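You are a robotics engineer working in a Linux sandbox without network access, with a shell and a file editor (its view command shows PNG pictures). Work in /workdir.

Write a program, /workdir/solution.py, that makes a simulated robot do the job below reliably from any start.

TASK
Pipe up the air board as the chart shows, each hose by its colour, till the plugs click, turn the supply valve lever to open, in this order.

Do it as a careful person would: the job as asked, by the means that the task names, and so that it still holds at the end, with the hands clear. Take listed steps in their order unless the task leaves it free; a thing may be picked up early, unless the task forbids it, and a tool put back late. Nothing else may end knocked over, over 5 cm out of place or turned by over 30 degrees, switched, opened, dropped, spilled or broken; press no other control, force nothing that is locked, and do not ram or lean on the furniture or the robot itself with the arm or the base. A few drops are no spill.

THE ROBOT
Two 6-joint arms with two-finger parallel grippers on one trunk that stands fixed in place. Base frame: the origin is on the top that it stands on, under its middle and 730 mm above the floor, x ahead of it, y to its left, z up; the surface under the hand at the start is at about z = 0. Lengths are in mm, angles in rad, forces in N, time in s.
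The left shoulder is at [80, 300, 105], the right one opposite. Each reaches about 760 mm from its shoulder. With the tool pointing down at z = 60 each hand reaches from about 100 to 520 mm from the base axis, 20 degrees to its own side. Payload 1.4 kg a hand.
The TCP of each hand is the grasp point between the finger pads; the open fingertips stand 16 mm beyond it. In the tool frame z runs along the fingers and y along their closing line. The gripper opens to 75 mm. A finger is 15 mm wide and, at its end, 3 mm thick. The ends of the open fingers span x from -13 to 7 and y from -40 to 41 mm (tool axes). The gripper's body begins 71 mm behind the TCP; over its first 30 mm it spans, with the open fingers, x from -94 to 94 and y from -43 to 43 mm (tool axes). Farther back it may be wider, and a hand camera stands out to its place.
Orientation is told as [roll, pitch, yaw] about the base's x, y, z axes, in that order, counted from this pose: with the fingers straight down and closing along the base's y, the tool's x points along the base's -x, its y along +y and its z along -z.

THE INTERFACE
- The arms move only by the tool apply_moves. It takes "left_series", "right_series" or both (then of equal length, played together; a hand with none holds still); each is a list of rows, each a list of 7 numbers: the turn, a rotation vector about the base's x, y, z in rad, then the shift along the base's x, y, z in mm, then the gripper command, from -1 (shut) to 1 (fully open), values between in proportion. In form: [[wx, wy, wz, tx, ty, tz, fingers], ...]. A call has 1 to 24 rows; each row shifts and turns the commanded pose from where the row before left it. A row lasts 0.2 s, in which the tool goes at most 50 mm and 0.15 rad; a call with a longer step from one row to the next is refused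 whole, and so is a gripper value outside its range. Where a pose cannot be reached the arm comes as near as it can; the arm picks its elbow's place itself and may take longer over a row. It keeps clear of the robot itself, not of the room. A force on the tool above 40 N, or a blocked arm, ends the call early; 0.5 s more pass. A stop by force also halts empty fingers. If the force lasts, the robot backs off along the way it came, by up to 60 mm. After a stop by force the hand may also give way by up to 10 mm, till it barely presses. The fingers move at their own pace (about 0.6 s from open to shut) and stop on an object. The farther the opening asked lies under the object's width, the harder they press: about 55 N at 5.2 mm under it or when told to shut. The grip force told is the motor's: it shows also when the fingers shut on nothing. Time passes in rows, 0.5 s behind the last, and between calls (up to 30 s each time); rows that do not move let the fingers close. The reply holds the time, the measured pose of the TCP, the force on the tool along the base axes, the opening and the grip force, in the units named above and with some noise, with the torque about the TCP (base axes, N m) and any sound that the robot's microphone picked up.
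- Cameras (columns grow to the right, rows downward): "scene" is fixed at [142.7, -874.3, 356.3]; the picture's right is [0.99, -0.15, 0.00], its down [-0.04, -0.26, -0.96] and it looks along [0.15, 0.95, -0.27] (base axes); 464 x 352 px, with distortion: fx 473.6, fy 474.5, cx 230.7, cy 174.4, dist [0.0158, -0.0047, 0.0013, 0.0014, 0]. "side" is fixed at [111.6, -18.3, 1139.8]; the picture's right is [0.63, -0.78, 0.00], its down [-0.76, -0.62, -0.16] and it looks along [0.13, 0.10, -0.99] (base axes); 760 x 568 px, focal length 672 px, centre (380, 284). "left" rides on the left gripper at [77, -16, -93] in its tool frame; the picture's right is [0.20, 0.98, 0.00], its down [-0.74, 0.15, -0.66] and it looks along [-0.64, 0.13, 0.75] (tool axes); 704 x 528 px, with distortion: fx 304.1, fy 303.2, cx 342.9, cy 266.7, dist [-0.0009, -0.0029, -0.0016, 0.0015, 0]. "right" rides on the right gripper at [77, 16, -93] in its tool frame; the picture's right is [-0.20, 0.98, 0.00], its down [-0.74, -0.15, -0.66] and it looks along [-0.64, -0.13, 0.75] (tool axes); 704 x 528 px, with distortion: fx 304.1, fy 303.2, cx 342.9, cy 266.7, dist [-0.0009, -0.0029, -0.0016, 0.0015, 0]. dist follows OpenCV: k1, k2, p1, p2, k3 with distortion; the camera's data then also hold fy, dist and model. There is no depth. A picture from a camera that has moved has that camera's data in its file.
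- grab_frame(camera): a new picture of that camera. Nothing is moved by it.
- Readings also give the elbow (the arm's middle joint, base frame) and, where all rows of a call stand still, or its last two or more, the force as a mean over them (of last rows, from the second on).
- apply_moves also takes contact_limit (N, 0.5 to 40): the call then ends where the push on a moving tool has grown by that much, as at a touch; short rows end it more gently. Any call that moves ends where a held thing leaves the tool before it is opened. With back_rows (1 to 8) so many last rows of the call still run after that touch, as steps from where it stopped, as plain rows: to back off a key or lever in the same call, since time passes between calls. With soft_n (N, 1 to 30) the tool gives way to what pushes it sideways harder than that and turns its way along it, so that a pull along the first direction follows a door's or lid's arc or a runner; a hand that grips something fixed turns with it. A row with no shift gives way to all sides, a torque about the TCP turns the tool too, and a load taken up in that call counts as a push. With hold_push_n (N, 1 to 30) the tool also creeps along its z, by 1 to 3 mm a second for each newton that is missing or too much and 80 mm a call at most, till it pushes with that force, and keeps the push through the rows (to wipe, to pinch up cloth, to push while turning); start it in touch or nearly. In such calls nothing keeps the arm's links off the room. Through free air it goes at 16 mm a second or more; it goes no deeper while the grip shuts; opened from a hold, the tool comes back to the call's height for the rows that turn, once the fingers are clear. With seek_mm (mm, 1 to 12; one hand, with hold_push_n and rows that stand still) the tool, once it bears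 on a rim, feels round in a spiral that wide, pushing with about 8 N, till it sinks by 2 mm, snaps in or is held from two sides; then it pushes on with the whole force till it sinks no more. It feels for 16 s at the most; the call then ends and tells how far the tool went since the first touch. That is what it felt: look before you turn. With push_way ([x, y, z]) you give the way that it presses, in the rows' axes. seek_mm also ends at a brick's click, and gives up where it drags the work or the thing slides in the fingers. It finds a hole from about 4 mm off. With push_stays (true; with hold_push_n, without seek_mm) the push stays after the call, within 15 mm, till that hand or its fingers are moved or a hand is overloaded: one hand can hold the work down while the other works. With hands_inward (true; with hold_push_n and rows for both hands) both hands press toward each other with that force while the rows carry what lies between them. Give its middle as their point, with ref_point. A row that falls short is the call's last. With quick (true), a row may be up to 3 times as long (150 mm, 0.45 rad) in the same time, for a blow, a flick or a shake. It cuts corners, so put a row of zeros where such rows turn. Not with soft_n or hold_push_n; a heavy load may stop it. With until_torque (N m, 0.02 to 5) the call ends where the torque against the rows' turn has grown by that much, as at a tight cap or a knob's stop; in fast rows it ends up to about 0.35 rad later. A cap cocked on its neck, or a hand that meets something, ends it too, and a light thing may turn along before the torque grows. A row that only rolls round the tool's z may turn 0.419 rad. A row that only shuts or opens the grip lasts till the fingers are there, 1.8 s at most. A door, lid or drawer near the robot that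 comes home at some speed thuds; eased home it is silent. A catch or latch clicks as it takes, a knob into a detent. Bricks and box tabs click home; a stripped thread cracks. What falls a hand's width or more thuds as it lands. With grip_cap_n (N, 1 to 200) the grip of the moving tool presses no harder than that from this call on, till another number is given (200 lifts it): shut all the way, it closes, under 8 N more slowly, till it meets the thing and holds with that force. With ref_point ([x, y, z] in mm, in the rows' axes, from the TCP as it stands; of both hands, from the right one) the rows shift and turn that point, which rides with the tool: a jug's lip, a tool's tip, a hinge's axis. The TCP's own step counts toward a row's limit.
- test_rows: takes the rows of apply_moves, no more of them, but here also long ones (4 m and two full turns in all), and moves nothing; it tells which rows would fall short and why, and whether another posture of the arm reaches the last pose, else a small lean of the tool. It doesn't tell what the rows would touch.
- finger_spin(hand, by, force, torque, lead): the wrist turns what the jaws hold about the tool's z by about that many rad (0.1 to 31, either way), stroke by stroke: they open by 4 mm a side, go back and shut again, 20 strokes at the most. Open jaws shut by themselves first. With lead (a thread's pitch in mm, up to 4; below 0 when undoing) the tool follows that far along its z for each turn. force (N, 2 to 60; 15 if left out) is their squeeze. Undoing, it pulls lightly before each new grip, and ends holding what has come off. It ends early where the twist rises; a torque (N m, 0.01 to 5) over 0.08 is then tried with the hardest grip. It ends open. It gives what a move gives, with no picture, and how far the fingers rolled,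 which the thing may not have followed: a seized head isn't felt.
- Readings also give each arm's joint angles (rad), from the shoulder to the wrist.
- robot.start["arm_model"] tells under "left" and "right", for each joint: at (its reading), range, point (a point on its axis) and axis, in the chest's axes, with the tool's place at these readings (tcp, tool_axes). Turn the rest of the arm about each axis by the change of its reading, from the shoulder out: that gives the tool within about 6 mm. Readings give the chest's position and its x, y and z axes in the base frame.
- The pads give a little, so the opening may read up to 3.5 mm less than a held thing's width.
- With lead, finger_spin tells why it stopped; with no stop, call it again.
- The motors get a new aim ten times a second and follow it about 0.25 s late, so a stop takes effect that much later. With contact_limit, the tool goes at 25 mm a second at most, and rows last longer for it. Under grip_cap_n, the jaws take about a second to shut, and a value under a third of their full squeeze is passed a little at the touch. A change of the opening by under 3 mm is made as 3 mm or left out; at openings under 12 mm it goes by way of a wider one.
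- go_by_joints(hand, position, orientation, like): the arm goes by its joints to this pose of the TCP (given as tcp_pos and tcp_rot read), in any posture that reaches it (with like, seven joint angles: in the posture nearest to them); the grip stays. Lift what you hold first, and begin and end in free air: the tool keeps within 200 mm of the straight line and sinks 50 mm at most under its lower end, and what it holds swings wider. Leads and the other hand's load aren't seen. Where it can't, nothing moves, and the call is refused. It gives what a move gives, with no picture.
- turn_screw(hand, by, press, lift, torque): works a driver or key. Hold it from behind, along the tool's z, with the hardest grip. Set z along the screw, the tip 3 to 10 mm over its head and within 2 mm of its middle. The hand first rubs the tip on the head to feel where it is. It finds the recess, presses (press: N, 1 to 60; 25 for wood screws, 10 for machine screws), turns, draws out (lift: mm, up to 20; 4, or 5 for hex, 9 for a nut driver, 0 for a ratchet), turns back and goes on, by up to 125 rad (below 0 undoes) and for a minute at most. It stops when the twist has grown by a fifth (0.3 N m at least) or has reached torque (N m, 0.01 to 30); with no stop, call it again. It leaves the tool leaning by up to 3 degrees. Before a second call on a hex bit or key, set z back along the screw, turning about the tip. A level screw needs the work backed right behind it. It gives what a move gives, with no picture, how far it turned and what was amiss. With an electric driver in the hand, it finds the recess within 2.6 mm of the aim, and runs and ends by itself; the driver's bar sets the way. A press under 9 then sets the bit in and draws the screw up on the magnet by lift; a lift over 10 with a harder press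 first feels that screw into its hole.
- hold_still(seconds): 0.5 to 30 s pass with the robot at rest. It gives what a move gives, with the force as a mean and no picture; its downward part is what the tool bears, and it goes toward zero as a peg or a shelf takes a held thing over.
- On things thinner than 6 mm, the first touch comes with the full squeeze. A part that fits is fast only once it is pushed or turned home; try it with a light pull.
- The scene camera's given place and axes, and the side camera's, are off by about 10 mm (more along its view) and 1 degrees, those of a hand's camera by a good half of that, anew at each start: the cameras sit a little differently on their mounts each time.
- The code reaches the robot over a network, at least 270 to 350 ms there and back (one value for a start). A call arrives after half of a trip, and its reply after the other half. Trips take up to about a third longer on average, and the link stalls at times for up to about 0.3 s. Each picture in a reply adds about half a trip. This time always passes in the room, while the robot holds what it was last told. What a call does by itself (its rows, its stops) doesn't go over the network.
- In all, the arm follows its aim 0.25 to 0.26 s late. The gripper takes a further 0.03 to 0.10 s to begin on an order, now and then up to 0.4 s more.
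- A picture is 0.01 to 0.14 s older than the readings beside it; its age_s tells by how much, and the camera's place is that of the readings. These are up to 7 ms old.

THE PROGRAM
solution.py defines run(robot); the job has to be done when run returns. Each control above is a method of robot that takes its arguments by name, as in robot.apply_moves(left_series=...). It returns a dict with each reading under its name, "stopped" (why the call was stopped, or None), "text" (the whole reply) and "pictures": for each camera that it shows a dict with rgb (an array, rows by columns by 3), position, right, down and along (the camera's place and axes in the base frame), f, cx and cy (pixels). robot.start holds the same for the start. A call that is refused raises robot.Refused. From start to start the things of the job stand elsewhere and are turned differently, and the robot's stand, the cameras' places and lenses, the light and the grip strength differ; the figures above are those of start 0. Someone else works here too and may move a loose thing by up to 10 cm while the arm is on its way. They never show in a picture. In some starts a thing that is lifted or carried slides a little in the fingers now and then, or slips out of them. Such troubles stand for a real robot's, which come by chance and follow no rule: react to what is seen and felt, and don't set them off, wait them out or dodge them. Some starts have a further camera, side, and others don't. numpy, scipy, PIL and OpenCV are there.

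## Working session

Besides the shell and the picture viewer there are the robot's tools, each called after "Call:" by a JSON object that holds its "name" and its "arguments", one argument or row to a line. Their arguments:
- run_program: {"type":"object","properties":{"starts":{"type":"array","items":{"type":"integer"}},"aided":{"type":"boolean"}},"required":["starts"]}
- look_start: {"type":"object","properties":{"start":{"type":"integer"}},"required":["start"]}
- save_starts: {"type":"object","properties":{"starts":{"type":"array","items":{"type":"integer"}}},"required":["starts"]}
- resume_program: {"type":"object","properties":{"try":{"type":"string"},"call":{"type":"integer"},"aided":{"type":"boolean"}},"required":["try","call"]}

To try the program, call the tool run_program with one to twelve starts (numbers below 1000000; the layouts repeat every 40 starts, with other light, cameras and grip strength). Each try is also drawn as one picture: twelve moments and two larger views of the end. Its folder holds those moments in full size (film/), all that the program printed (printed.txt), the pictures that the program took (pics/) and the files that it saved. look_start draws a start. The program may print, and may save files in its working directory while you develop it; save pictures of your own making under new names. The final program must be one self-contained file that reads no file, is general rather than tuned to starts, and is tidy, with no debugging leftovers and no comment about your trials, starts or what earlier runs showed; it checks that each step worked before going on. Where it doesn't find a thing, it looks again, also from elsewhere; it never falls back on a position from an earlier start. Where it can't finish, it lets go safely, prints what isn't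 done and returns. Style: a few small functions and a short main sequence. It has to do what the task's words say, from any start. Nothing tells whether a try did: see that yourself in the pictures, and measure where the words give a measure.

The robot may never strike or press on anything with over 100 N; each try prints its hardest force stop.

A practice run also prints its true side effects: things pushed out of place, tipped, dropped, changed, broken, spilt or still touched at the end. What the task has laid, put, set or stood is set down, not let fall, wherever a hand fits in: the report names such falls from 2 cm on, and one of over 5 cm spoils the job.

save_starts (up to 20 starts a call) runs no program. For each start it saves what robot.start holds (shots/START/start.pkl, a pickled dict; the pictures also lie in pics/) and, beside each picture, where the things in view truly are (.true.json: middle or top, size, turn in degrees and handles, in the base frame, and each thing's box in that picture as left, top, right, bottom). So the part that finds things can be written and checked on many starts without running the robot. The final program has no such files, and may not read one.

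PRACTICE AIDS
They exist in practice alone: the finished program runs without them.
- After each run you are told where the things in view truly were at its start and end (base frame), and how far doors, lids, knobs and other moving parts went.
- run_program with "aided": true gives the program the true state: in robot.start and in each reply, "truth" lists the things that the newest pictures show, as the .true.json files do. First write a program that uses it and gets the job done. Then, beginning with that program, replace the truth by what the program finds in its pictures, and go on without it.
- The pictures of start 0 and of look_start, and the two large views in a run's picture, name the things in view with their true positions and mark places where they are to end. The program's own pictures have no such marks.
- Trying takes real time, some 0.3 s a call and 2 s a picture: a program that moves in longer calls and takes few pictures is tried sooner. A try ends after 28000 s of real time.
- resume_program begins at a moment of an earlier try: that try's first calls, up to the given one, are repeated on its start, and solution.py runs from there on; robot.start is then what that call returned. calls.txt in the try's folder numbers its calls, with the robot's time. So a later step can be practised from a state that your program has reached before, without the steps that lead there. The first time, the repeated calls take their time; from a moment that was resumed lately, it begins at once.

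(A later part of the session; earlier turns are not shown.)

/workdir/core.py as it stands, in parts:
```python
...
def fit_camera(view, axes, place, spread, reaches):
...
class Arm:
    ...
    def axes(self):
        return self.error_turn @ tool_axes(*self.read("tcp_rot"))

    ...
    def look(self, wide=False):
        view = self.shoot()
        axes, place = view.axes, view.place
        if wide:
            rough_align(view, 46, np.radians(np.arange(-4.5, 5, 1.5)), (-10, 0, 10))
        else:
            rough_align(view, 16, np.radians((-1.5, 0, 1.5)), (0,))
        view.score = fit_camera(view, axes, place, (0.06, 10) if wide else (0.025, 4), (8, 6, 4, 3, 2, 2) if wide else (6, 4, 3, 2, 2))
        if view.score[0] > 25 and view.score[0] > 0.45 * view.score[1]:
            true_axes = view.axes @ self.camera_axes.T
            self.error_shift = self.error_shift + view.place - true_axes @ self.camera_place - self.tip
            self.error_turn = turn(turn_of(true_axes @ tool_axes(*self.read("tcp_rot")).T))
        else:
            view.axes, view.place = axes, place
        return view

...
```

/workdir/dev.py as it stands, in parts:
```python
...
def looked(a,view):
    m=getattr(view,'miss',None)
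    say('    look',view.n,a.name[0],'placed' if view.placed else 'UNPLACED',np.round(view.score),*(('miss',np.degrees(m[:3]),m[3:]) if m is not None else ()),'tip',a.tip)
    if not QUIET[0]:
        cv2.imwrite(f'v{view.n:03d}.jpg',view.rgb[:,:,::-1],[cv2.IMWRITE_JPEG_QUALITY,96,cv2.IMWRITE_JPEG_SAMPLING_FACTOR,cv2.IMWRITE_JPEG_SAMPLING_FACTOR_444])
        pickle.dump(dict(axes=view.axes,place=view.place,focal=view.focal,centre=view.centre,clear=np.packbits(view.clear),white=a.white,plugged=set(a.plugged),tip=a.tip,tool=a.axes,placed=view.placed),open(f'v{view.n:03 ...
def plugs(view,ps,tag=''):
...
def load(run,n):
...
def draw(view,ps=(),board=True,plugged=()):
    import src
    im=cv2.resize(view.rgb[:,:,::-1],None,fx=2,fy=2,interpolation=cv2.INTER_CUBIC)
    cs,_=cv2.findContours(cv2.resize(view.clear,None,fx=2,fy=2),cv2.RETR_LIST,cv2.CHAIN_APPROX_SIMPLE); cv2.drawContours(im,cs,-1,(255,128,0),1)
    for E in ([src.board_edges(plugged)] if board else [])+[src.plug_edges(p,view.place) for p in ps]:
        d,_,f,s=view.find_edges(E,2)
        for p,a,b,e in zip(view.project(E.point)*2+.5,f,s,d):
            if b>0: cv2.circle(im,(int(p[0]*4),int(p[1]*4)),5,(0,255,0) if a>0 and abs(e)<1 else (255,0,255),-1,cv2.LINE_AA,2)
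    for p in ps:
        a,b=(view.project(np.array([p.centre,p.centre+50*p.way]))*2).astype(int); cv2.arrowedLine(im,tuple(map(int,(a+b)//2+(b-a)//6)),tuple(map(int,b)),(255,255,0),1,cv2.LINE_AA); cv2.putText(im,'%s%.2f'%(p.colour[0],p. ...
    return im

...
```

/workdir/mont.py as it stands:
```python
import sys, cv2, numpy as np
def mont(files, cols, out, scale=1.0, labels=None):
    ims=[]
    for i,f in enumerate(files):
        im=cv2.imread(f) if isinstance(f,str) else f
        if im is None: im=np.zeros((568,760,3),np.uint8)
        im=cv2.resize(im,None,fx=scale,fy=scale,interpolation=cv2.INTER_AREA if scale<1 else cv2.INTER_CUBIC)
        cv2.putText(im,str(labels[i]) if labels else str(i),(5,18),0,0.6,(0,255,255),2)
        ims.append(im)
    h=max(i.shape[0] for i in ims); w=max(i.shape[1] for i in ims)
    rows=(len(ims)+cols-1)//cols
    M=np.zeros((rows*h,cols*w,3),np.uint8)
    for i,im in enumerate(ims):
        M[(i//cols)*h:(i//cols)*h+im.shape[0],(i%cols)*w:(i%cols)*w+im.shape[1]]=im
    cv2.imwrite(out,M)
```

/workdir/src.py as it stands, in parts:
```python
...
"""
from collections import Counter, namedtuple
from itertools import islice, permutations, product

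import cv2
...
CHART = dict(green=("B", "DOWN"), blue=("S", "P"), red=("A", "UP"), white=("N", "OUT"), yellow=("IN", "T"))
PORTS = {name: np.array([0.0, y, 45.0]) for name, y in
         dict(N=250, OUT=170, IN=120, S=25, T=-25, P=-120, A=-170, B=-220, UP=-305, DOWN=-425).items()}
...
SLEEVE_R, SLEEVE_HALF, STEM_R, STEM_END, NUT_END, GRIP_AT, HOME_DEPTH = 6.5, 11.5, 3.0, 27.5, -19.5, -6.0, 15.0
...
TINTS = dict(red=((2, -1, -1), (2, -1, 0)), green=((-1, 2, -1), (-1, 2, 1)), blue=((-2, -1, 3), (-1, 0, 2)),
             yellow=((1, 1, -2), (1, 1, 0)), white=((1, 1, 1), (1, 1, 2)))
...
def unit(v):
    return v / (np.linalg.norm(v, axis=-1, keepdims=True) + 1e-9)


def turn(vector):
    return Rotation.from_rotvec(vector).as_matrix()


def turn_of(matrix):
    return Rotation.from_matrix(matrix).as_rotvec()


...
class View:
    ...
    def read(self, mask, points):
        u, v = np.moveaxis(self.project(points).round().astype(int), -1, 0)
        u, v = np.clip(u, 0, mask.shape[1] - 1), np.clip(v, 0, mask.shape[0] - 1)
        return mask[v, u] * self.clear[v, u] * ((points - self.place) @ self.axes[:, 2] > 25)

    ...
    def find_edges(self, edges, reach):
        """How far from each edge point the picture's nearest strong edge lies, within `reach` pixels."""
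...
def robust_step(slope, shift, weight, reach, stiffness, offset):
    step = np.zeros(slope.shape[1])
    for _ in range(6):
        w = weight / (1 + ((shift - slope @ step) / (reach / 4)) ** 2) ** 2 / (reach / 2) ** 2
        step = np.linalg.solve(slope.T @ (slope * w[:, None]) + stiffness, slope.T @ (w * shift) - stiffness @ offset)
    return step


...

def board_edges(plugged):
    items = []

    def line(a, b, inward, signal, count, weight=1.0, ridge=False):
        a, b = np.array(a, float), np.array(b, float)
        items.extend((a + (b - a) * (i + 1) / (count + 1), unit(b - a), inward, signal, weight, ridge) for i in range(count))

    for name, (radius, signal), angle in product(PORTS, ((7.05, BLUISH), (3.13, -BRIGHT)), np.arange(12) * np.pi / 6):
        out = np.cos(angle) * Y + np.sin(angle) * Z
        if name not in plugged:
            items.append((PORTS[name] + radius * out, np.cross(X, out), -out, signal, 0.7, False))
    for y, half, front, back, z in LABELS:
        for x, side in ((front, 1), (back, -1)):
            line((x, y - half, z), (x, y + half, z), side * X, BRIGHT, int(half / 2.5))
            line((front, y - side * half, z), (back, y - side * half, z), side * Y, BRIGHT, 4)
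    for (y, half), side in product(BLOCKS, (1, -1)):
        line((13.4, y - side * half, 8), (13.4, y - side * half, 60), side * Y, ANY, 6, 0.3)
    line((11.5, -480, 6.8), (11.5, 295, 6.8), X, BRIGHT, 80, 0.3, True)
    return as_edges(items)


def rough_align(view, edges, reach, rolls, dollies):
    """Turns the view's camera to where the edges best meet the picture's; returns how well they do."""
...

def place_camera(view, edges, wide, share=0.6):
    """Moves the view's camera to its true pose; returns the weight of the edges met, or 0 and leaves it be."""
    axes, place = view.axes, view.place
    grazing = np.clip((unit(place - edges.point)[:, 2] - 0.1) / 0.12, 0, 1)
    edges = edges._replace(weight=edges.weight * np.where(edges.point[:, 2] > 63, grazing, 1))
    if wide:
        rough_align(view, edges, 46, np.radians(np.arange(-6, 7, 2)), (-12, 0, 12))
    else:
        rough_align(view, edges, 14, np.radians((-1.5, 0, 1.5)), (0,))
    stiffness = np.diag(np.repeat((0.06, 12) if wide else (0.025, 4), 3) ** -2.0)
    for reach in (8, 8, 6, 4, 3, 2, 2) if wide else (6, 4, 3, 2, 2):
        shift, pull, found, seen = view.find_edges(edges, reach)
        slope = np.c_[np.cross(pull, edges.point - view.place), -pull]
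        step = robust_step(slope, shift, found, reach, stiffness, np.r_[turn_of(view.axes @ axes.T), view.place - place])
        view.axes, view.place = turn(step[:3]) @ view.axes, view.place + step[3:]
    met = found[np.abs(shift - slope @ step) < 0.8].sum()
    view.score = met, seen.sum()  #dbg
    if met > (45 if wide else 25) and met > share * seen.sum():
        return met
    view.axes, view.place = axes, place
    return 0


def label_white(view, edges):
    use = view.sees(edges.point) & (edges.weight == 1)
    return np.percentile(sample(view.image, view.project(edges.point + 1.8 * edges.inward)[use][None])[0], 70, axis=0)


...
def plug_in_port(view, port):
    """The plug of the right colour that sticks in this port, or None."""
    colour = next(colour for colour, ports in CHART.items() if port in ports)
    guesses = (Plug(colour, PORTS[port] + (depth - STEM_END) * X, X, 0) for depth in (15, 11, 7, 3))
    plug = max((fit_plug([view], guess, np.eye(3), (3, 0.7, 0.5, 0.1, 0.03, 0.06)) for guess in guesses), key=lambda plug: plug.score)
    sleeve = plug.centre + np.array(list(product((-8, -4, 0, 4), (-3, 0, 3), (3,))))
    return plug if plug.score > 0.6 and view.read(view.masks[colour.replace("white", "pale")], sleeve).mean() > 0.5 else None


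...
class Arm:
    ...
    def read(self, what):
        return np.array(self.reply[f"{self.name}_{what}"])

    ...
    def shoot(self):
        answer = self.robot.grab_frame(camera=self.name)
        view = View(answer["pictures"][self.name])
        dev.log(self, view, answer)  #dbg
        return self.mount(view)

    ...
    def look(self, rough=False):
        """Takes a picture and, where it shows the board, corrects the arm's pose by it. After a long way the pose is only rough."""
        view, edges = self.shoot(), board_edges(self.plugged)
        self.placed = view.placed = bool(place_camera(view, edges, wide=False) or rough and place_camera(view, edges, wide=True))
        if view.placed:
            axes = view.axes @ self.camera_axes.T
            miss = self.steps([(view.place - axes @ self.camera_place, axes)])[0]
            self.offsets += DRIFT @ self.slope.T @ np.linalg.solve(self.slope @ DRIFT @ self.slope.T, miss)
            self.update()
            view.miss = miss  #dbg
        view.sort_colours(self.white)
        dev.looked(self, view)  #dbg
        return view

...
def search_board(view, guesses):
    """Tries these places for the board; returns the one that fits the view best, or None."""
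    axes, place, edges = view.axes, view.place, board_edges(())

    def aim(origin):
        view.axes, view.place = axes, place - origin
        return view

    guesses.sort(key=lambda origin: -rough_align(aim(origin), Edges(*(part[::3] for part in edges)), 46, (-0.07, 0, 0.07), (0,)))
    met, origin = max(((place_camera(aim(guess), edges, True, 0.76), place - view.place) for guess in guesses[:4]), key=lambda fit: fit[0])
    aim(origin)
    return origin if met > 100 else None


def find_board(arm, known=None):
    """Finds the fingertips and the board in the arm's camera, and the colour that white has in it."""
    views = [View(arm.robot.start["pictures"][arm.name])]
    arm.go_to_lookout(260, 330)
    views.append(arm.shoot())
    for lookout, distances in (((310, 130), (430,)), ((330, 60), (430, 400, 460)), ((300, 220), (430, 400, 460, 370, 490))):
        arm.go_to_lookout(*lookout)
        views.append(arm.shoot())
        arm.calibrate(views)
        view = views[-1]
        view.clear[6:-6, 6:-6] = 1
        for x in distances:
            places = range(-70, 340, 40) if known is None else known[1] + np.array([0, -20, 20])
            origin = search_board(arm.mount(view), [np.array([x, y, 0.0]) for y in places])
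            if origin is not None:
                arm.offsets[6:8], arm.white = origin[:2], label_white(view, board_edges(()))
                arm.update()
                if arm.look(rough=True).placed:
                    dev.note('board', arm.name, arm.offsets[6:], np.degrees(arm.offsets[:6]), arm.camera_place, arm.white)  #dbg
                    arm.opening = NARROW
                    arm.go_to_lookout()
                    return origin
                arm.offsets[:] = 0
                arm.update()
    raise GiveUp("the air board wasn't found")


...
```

View /workdir/v/a.png

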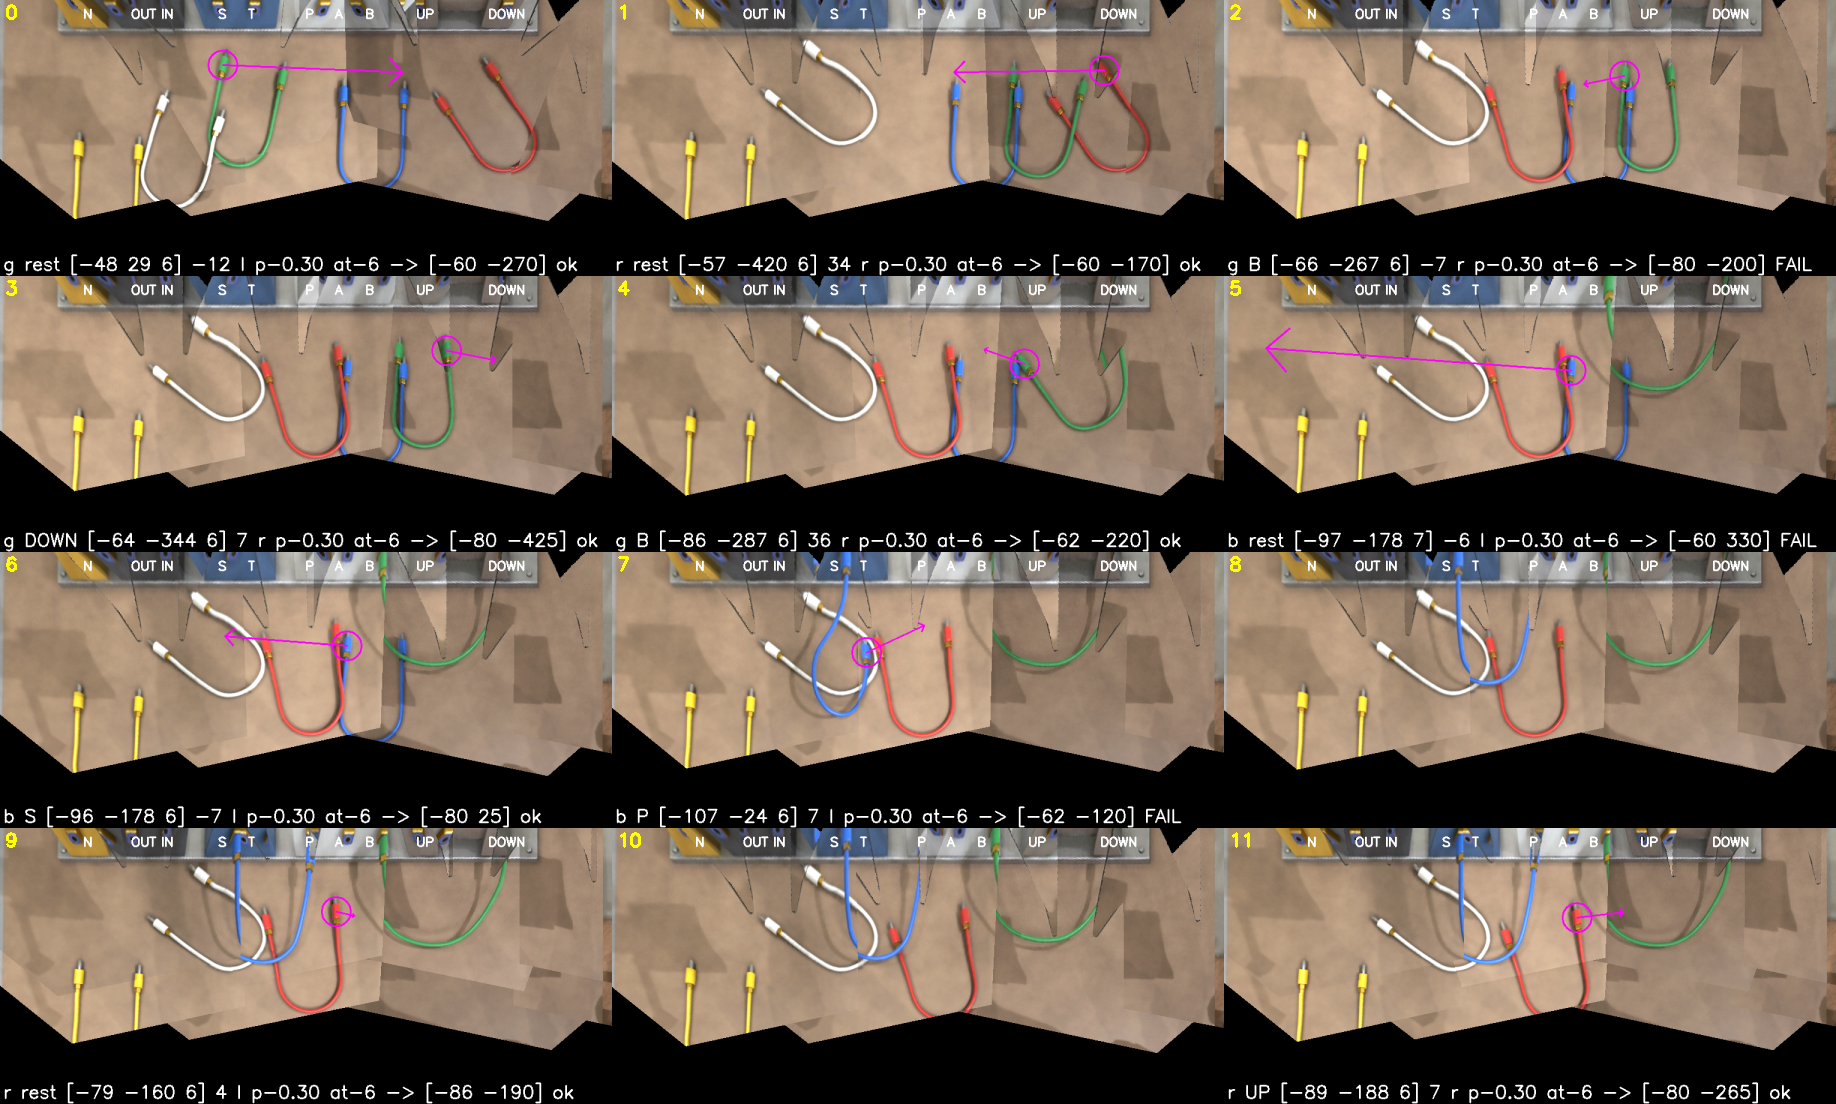

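```bash
cd /workdir && for s in 0 1 2 6 7 8; do echo "== $s: $(grep UNPLACED runs/023_start$s/trace.txt | sed 's/ *look //; s/ UNPLACED//; s/\.0//g; s/\.[0-9]//g; s/ tip//; s/  */ /g; s/\[ /[/g' | paste -sd';')"; done
```

```text
== 0: 80 r [85 150] [-96 -398 66];89 r [16 20] [-90 -469 17];90 r [60 100] [-69 -423 71];91 r [53 89] [-65 -424 67];96 r [21 47] [-24 -424 40]
== 1: 122 l [7 9] [-141 294 16];128 l [43 208] [-171 60 69];144 l [24 28] [-80 114 19];145 l [17 19] [-83 114 16]
== 2: 126 r [45 147] [-24 -220 40];127 r [57 146] [-21 -219 40];130 r [59 111] [-212 -493 135];134 r [23 35] [-103 -365 41];135 r [19 25] [-98 -364 18];136 r [11 23] [-98 -366 17];141 r [21 44] [-24 -424 40];142 r [24 43] [-17 -425 40];144 r [48 101] [-205 -490 139];149 l [16 18] [-125 309 18];150 l [10 50] [-168 109 16];154 r [44 100] [-208 -489 133];155 l [86 192] [-165 59 68];156 l [18 33] [-177 11 35];157 l [14 24] [-175 7 20];158 l [16 22] [-176 9 18];168 r [43 106] [-211 -484 136];171 l [23 26] [-86 114 18];172 l [20 23] [-89 114 16];173 l [11 19] [-92 118 15]
== 6: 164 r [59 188] [-217 -354 132];170 r [53 161] [-213 -354 134];191 r [62 180] [-214 -354 130];214 r [77 163] [-219 -353 131];221 r [62 157] [-213 -353 129];227 r [58 154] [-209 -354 134];230 r [33 36] [-133 -603 131];234 r [59 160] [-221 -352 130];243 l [63 136] [-84 -145 43];254 r [53 154] [-211 -356 133];266 r [62 137] [-213 -360 133];270 l [22 24] [-89 113 15]
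== 7: 13 r [22 25] [-84 -463 17];56 r [14 21] [-108 -370 39];57 r [9 12] [-105 -370 18];62 r [21 42] [-23 -424 39];63 r [18 40] [-16 -424 39];82 r [54 125] [-116 -160 61];84 r [15 23] [-93 -114 19];93 r [74 161] [-194 -421 136];101 r [76 158] [-191 -421 136];113 l [88 192] [-207 42 139];116 r [80 161] [-191 -419 136];127 l [87 176] [-210 47 134];130 r [87 160] [-191 -420 136];133 l [17 23] [-91 213 15];144 l [86 179] [-210 51 133];147 r [58 161] [-191 -419 136]
== 8: 96 r [20 44] [-22 -424 40];97 r [20 44] [-16 -424 40]
```

```bash
cd /workdir && cat > t_unpl.py <<'E'
import sys,dev,src,cv2,numpy as np
from mont import mont
ims=[];names=[]
for a in sys.argv[1:]:
    r,s,n=a.split('_'); v=dev.load('runs/%s_start%s'%(r.zfill(3),s),int(n)); E=src.board_edges(v.plugged)
    ax,pl=v.axes,v.place; out=[]
    for wide in (False,True):
        v.axes,v.place=ax,pl; src.place_camera(v,E,wide,share=0.0); out.append('%d/%d d%s r%s'%(*v.score,(v.place-pl).round(),np.degrees(src.turn_of(v.axes@ax.T)).round()))
    print(a,*out); ims.append(dev.draw(v,(),plugged=v.plugged)[300:900]); names.append(a)
mont(ims,2,'v/a.png',0.62,names)
E
python t_unpl.py 23_0_80 23_0_90 23_1_128 23_2_126 23_6_164 23_7_113 23_7_82 23_2_130
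```

```text
23_0_80 52/150 d[-1.0 -2.0 -0.0] r[ 0.0  0.0 -1.0] 57/149 d[ -4.0  -4.0 -13.0] r[ 0.0 -2.0 -0.0]
23_0_90 60/99 d[-0.0  1.0 -0.0] r[-0.0 -0.0 -0.0] 59/100 d[-1.0  1.0 -1.0] r[-0.0 -0.0 -0.0]
23_1_128 68/182 d[ 1.0 -2.0 -2.0] r[-1.0 -0.0 -2.0] 43/205 d[0.0 0.0 0.0] r[0.0 0.0 0.0]
23_2_126 39/147 d[-0.0  1.0  3.0] r[ 1.0 -1.0 -1.0] 104/143 d[-0.0  0.0 -0.0] r[-0.0 -0.0 -0.0]
23_6_164 48/165 d[ 1.0 -0.0  1.0] r[ 1.0 -0.0 -1.0] 61/189 d[-9.0  1.0  2.0] r[-1.0 -2.0  1.0]
23_7_113 76/199 d[-0.0 -1.0  2.0] r[-1.0 -0.0  0.0] 87/192 d[ 8.0 -9.0 -4.0] r[ 1.0 -0.0  1.0]
23_7_82 43/123 d[-1.0  1.0 -1.0] r[ 1.0 -2.0  1.0] 57/124 d[-7.0  3.0  3.0] r[ 0.0 -1.0  1.0]
23_2_130 56/111 d[ 1.0  3.0 -0.0] r[ 1.0  1.0 -0.0] 59/111 d[-3.0  7.0 -2.0] r[ 1.0  0.0 -1.0]
```

View /workdir/v/a.png

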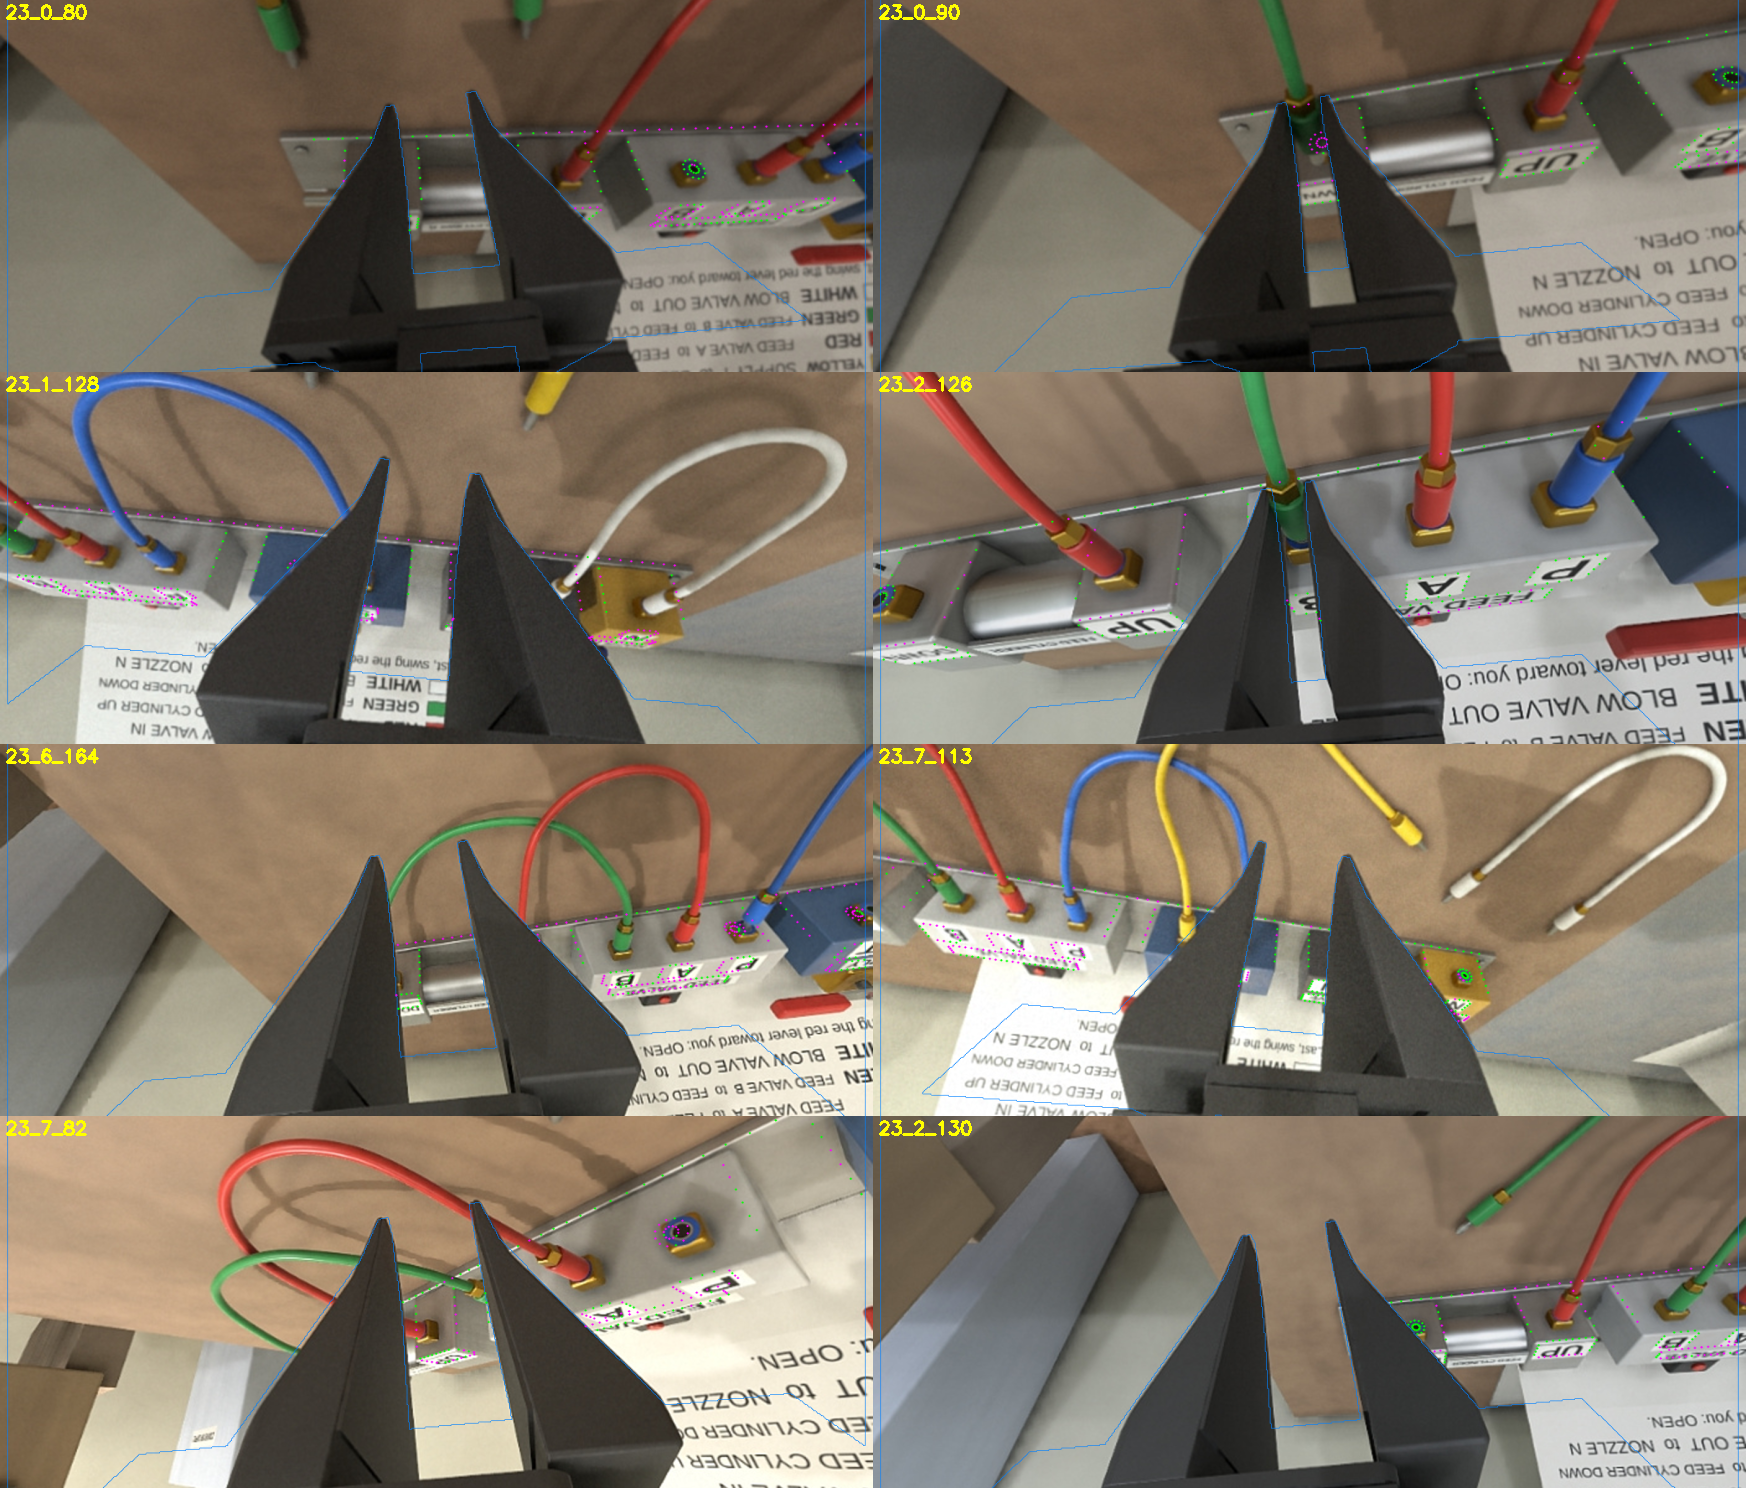

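```bash
cd /workdir && cp src.py src_v3.py && python - <<'E'
s=open('src.py').read()
s=s.replace('''def board_edges(plugged):
    items = []
''','''def colour_of(port):
    return next(colour for colour, ports in CHART.items() if port in ports)


def board_edges(plugged, eye):
    """Points on the edges of the board and of the plugs seated in it, each with the change of colour to expect across it."""
    items = []
''')
s=s.replace('''            items.append((PORTS[name] + radius * out, np.cross(X, out), -out, signal, 0.7, False))
''','''            items.append((PORTS[name] + radius * out, np.cross(X, out), -out, signal, 0.7, False))
    for name, side in product(filter(plugged.get, plugged), (1, -1)):
        out, tint = side * unit(np.cross(X, eye - PORTS[name])), unit(np.array(TINTS[colour_of(name)][0]))
        line(PORTS[name] + SLEEVE_R * out - 23 * X, PORTS[name] + SLEEVE_R * out - X, -out, tint, 8, 0.55)
''')
s=s.replace('''    colour = next(colour for colour, ports in CHART.items() if port in ports)
    guesses''','''    colour = colour_of(port)
    guesses''')
s=s.replace('''def place_camera(view, edges, wide, share=0.6):
    """Moves the view's camera to its true pose; returns the weight of the edges met, or 0 and leaves it be."""
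    axes, place = view.axes, view.place
    grazing = np.clip((unit(place - edges.point)[:, 2] - 0.1) / 0.12, 0, 1)
    edges = edges._replace(weight=edges.weight * np.where(edges.point[:, 2] > 63, grazing, 1))
    if wide:
        rough_align(view, edges, 46, np.radians(np.arange(-6, 7, 2)), (-12, 0, 12))
    else:
        rough_align(view, edges, 14, np.radians((-1.5, 0, 1.5)), (0,))
    stiffness''','''def fit_camera(view, edges, search):
    """The camera's pose that fits the edges best, sought within so many pixels; with the weight of the edges met, and of all in view."""
    view, axes, place, wide = copy(view), view.axes, view.place, search > 20
    if wide:
        rough_align(view, edges, search, np.radians(np.arange(-6, 7, 2)), (-12, 0, 12))
    elif search:
        rough_align(view, edges, search, np.radians((-1.5, 0, 1.5)), (0,))
    stiffness''')
s=s.replace('''    met = found[np.abs(shift - slope @ step) < 0.8].sum()
    view.score = met, seen.sum()  #dbg
    if met > (45 if wide else 25) and met > share * seen.sum():
        return met
    view.axes, view.place = axes, place
    return 0
''','''    return found[np.abs(shift - slope @ step) < 0.8].sum(), seen.sum(), view.axes, view.place


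def place_camera(view, plugged, searches, share=0.6):
    """Moves the view's camera to its true pose; returns the weight of the edges met, or 0 and leaves it be."""
    edges, best = board_edges(plugged, view.place), 0
    grazing = np.clip((unit(view.place - edges.point)[:, 2] - 0.1) / 0.12, 0, 1)
    edges = edges._replace(weight=edges.weight * np.where(edges.point[:, 2] > 63, grazing, 1))
    view.score = 0, 0  #dbg
    for search, (met, seen, axes, place) in [(search, fit_camera(view, edges, search)) for search in searches]:
        view.score = max(view.score, (met, seen))  #dbg
        if met > max(45 if search > 20 else 25, share * seen, 1.05 * best):
            best, view.axes, view.place = met, axes, place
    return best
''')
s=s.replace("from collections import Counter, namedtuple\n","from collections import Counter, namedtuple\nfrom copy import copy\n")
s=s.replace('''        view, edges = self.shoot(), board_edges(self.plugged)
        self.placed = view.placed = bool(place_camera(view, edges, wide=False) or rough and place_camera(view, edges, wide=True))
''','''        view = self.shoot()
        self.placed = view.placed = bool(place_camera(view, self.plugged, (0, 14, 46) if rough else (0, 14)))
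''')
s=s.replace("axes, place, edges = view.axes, view.place, board_edges(())","axes, place, edges = view.axes, view.place, board_edges({}, view.place)")
s=s.replace("place_camera(aim(guess), edges, True, 0.76)","place_camera(aim(guess), {}, (46,), 0.76)")
s=s.replace('''def label_white(view, edges):
''','''def label_white(view):
    edges = board_edges({}, view.place)
''').replace("label_white(view, board_edges(()))","label_white(view)")
open('src.py','w').write(s)
d=open('dev.py').read()
d=d.replace("src.board_edges(plugged)","src.board_edges(plugged if isinstance(plugged,dict) else dict.fromkeys(plugged,True),view.place)").replace("plugged=set(a.plugged)","plugged=dict(a.plugged)")
open('dev.py','w').write(d)
E
cat > t_place.py <<'E'
import sys,re,glob,time,dev,src,src_v3,numpy as np
rng=np.random.default_rng(0); res=[]; un=[]
for run in sorted(glob.glob('runs/023_start*')):
    L=[l for l in open(run+'/trace.txt') if re.match(r'\s+look',l)]
    for l in L:
        n=int(l.split()[1]); U='UNPL' in l
        if not U and n%9: continue
        v=dev.load(run,n); P=dict.fromkeys(v.plugged,True); ax,pl=v.axes,v.place
        if U:
            m=src.place_camera(v,P,(0,14,46)); un.append((run[-1],n,int(v.score[0]),int(v.score[1]),bool(m),(v.place-pl).round())); continue
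        row=[len(P)]
        w,t=rng.normal(0,0.018,3),rng.normal(0,4,3)
        for mod in (src_v3,src):
            v.axes,v.place=src.turn(w)@ax,pl+t; t0=time.time()
            if mod is src: ok=src.place_camera(v,P,(0,14,46))
            else: E=mod.board_edges(P); ok=mod.place_camera(v,E,False) or mod.place_camera(v,E,True)
            tip=v.place+v.axes@ax.T@(v.tip-pl)
            row+=[bool(ok),np.linalg.norm(tip-v.tip) if ok else 0,time.time()-t0]
        res.append(row)
R=np.array(res,float)
for name,sel in (('few',R[:,0]<5),('many',R[:,0]>=5)):
    r=R[sel]; print(name,len(r),*['ok %.2f bad %.2f med %.2f t %.2f |'%(r[:,k].mean(),(r[:,k+1]>4).mean(),np.median(r[:,k+1]),r[:,k+2].mean()) for k in (1,4)])
print('; '.join('%s_%d %d/%d %s'%(a,b,c,d,f if e else 'NO') for a,b,c,d,e,f in un if d>40))
E
python t_place.py
```

```text
few 59 ok 0.90 bad 0.05 med 0.26 t 0.19 | ok 0.93 bad 0.02 med 0.25 t 0.57 |
many 61 ok 0.89 bad 0.05 med 0.32 t 0.13 | ok 0.92 bad 0.05 med 0.40 t 0.59 |
0_80 102/175 NO; 0_90 67/109 [-1.0  0.0 -1.0]; 0_91 61/98 [-1.0 -0.0 -1.0]; 0_96 38/58 [-0.0  1.0 -1.0]; 1_128 137/216 [-2.0 -0.0 -3.0]; 2_126 130/173 [-0.0  0.0 -0.0]; 2_127 124/171 [ 0.0 -0.0 -0.0]; 2_130 99/132 [-2.0 -0.0  0.0]; 2_134 35/43 [-0.0 -1.0  1.0]; 2_141 42/56 [ 0.0 -1.0 -0.0]; 2_142 40/54 [ 1.0 -0.0 -0.0]; 2_144 98/134 [-1.0 -0.0  0.0]; 2_154 96/131 [-1.0  0.0 -0.0]; 2_155 147/229 [-2.0  2.0 -5.0]; 2_156 60/84 [-2.0  4.0 -5.0]; 2_157 47/62 [ 1.0  2.0 -0.0]; 2_158 28/52 NO; 2_168 101/141 [-0.0 -0.0 -0.0]; 2_171 42/43 [0.0 1.0 0.0]; 6_164 144/188 [ 0.0 -0.0 -0.0]; 6_170 137/186 [ 1.0 -1.0  0.0]; 6_191 137/186 [ 1.0 -0.0 -0.0]; 6_214 84/181 NO; 6_221 133/182 [ 1.0 -1.0 -0.0]; 6_227 134/183 [ 1.0 -1.0 -0.0]; 6_230 33/44 [-0.0 -1.0  0.0]; 6_234 136/186 [ 1.0 -1.0 -1.0]; 6_243 133/159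 [ 0.0 -1.0 -0.0]; 6_254 127/172 [ 1.0 -1.0 -0.0]; 6_266 131/172 [ 2.0 -1.0 -0.0]; 7_62 35/51 [ 0.0 -0.0  0.0]; 7_63 32/47 [0.0 0.0 0.0]; 7_82 103/142 [ 3.0 -0.0 -0.0]; 7_93 140/202 [-0.0  2.0  0.0]; 7_101 147/202 [-1.0  2.0  0.0]; 7_113 148/233 [ 1.0 -1.0  1.0]; 7_116 142/204 [-1.0  2.0  0.0]; 7_127 153/216 [ 0.0 -1.0  0.0]; 7_130 142/203 [1.0 0.0 1.0]; 7_133 35/45 [ 1.0 -1.0 -0.0]; 7_144 163/217 [ 0.0 -1.0  0.0]; 7_147 142/204 [-0.0  1.0 -0.0]; 8_96 42/55 [ 0.0 -0.0  0.0]; 8_97 43/55 [ 0.0 -1.0  0.0]
```

```bash
cd /workdir && cat > t_place.py <<'E'
import sys,re,glob,time,dev,src,numpy as np
rng=np.random.default_rng(0); res=[]; un=[]
for run in sorted(glob.glob('runs/023_start*')):
    for l in [l for l in open(run+'/trace.txt') if re.match(r'\s+look',l)]:
        n=int(l.split()[1])
        if 'UNPL' in l or n%6: continue
        v=dev.load(run,n); P=dict.fromkeys(v.plugged,True); ax,pl=v.axes,v.place
        src.place_camera(v,P,(0,)); s0=v.score
        w,t=rng.normal(0,0.018,3),rng.normal(0,4,3)
        v.axes,v.place=src.turn(w)@ax,pl+t
        ok=src.place_camera(v,P,(0,14,46)); e=v.place+v.axes@ax.T@(v.tip-pl)-v.tip
        res.append([bool(ok),np.linalg.norm(e) if ok else 0])
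        if not ok or np.linalg.norm(e)>3: un.append('%s_%d p%d z%d %d/%d true %d/%d %s'%(run[-1],n,len(P),v.tip[2],*v.score,*s0,e.round().astype(int) if ok else 'NO'))
r=np.array(res,float); print(len(r),'ok %.3f bad %.3f'%(r[:,0].mean(),(r[:,1]>3).mean())); print('; '.join(un))
E
python t_place.py
```

```text
185 ok 0.930 bad 0.070
0_12 p0 z45 84/107 true 78/106 [ 0  1 -3]; 0_18 p1 z37 147/249 true 213/250 NO; 0_24 p1 z132 193/229 true 174/227 [1 0 4]; 0_48 p2 z131 71/109 true 70/109 [ 4 -1  3]; 0_60 p3 z40 59/179 true 134/182 NO; 0_72 p3 z41 85/214 true 164/204 NO; 0_114 p5 z136 78/116 true 70/116 [ 0 -1 -5]; 1_102 p7 z40 58/143 true 113/153 NO; 1_162 p10 z120 96/168 true 164/165 NO; 1_174 p10 z69 82/228 true 181/219 NO; 2_60 p3 z40 70/188 true 145/190 NO; 2_66 p4 z130 102/133 true 102/133 [ 4 -1 -1]; 2_132 p7 z139 193/207 true 193/207 [ 0  0 -3]; 6_12 p0 z133 80/96 true 79/96 [ 3 -2  0]; 6_24 p0 z12 34/113 true 82/90 NO; 6_138 p3 z40 63/172 true 122/172 NO; 6_192 p6 z138 62/80 true 57/80 [-6  1 -3]; 7_12 p0 z46 30/38 true 32/38 NO; 7_174 p10 z78 86/129 true 137/138 [ 4  3 -2]; 7_180 p10 z74 93/232 true 197/236 NO; 8_42 p2 z39 102/159 true 130/168 [-7  0  3]; 8_54 p3 z37 93/187 true 152/157 NO; 8_90 p4 z19 58/115 true 98/106 [ 7 -5 -1]; 8_114 p5 z20 92/119 true 97/110 [-3 -3  1]; 8_186 p5 z140 190/205 true 193/205 [3 3 2]; 8_192 p5 z58 79/170 true 130/165 NO
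```

```bash
cd /workdir && python - <<'E'
s=open('src.py').read()
a=s.index('def fit_camera'); b=s.index('def label_white')
s=s[:a]+'''def fit_camera(view, edges, search):
    """A copy of the view with its camera fitted to the edges, sought within so many pixels; `met` is the weight of those it meets."""
    view, axes, place, wide = copy(view), view.axes, view.place, search > 20
    if wide:
        rough_align(view, edges, search, np.radians(np.arange(-6, 7, 2)), (-12, 0, 12))
    elif search:
        rough_align(view, edges, search, np.radians((-1.5, 0, 1.5)), (-5, 0, 5))
    stiffness = np.diag(np.repeat((0.06, 12) if wide else (0.025, 4), 3) ** -2.0)
    for reach in (8, 8, 6, 4, 3, 2, 2) if wide else (6, 4, 3, 2, 2):
        shift, pull, found, seen = view.find_edges(edges, reach)
        slope = np.c_[np.cross(pull, edges.point - view.place), -pull]
        step = robust_step(slope, shift, found, reach, stiffness, np.r_[turn_of(view.axes @ axes.T), view.place - place])
        view.axes, view.place = turn(step[:3]) @ view.axes, view.place + step[3:]
    met = found[np.abs(shift - slope @ step) < 0.8].sum()
    view.met, view.share = met * (met > (45 if wide else 25)), met / max(seen.sum(), 1)
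    return view


def place_camera(view, plugged, searches, share=0.6):
    """Moves the view's camera to its true pose; returns the weight of the edges met, or 0 and leaves it be."""
    edges = board_edges(plugged, view.place)
    grazing = np.clip((unit(view.place - edges.point)[:, 2] - 0.1) / 0.12, 0, 1)
    edges = edges._replace(weight=edges.weight * np.where(edges.point[:, 2] > 63, grazing, 1))
    best = fit_camera(view, edges, searches[0])
    for search, afresh in product(searches[1:], (True, False)):
        if best.share < 0.85 or not best.met:
            fit = fit_camera(view if afresh else best, edges, search)
            best = fit if fit.met * fit.share > 1.1 * best.met * best.share else best
    view.score = best.met, best.met / max(best.share, 0.01)  #dbg
    if not best.met or best.share < share:
        return 0
    view.axes, view.place = best.axes, best.place
    return best.met


'''+s[b:]
open('src.py','w').write(s)
E
time python t_place.py
```

```text
185 ok 0.989 bad 0.070
0_12 p0 z45 84/107 true 78/106 [ 0  1 -3]; 0_24 p1 z132 190/229 true 174/227 [1 0 4]; 0_48 p2 z131 72/109 true 70/109 [-2  2  5]; 0_114 p5 z136 78/116 true 70/116 [ 0 -1 -5]; 1_102 p7 z40 57/141 true 113/153 NO; 2_66 p4 z130 101/133 true 102/133 [ 4 -1 -1]; 2_132 p7 z139 189/207 true 193/207 [ 0  0 -3]; 6_12 p0 z133 79/96 true 79/96 [ 3 -2  0]; 6_192 p6 z138 62/80 true 57/80 [-6  1 -3]; 7_12 p0 z46 0/0 true 32/38 NO; 7_174 p10 z78 86/129 true 137/138 [ 4  3 -2]; 8_24 p1 z136 183/208 true 195/209 [ 5  1 -3]; 8_42 p2 z39 102/159 true 130/168 [-7  0  3]; 8_114 p5 z20 90/119 true 97/110 [-3 -3  1]; 8_186 p5 z140 181/206 true 193/205 [3 3 2]
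real	1m56.994s
user	2m8.677s
sys	0m8.319s
```

```bash
cd /workdir && python - <<'E'
import re,glob
for run in sorted(glob.glob('runs/023_start*')):
    L=open(run+'/trace.txt').read().split('\n'); out=[]
    for i,l in enumerate(L):
        if re.match(r'\s+mv \w t \S+ 11 tip',l) and 'w 11.' in l+' ' or re.match(r'\s+mv \w t \S+ 11 tip.* w 1[12]\.',l):
            if float(re.search(r'tip \[(.*?)\]',l)[1].split()[2])>55: continue
            h=[x for x in L[i+1:i+4] if 'in hand' in x]; e=[x for x in L[i+1:i+4] if 'ERR' in x]
            if h: out.append('%s(%s)'%(re.search(r'stem \[(.*?)\]',h[0])[1].split()[0],re.search(r'ERR \[(.*?)\]',e[0])[1].split()[0]))
    print(run[-1],*out)
E
grep -B12 -A3 "force" runs/023_start8/trace.txt | grep -v "look\|in hand\|held" | cut -c1-220 | head -20
```

```text
0 -0.8(-1.3) 7.6(-1.9) 8.9(-0.6) 10.4(1.9) 9.4(0.9) 8.0(-0.5)
1 10.5(2.0) 9.0(0.5) 9.4(0.9) 5.8(1.3) 9.1(-0.4) 9.6(1.1) 9.7(0.2) 10.6(2.1) 11.7(2.2) 11.0(1.5)
2 9.0(0.5) 10.2(0.7) 9.8(0.3) 10.0(1.5) 9.6(1.1) 1.1(0.6) 10.0(1.5) 10.4(1.9) 9.0(0.5) 13.8(5.3) 9.9(1.4)
6 10.0(1.5) 9.0(0.5) 10.1(0.6) 14.7(6.6) 8.6(3.1) 10.4(0.9) 10.2(1.7) 0.1(-0.4) 6.7(0.2) 9.9(0.4) 8.9(0.4) 12.4(4.0) 11.0(2.5)
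7 9.0(0.5) 9.5(1.0) 9.5(1.0) 9.7(1.2) 9.3(-0.2) 8.4(-0.1) 10.0(1.5) 11.4(2.9) 6.0(0.5) 4.9(1.4)
8 8.5(0.0) 9.7(0.2) 12.3(3.8) 10.7(2.2) 9.5(-0.0)
    mv l t 280.90 2 tip [-20.3 249.3  39.8] rpy [ -0.0 -17.8  -0.1] F [ 4.1 -0.7  0.3] w 21.80
       aim miss [ 1.4 -1.0  0.9]
    mv l t 282.70 2 tip [-22.5 250.9  39.0] rpy [  0.1 -17.4   0.3] F [-2.1 -0.1 -0.2] w 21.80
       aim miss [-0.8  0.8 -0.0]
    mv l t 284.40 2 tip [-21.3 249.9  38.1] rpy [  0.1 -17.1  -0.2] F [ 0.4 -0.4 -0.2] w 21.80
       aim miss [-0.1 -0.4 -0.7]
NOTE regrip N [ 12.3 250.2  45.0] real 384
    mv l t 285.80 2 tip [-21.7 250.7  38.1] rpy [  0.1 -17.0  -0.3] F [-2.5  0.5  0.9] w 12.00
    mv l t 288.20 15 tip [-16.7 250.6  38.7] rpy [  0.0 -18.0  -0.3] F [-0.1 -0.7 -6.0] w 11.80 heard: snap stopped in row 8 (left hand): the force on the tool passed its limit at 40 N (the readings are from after the st
```

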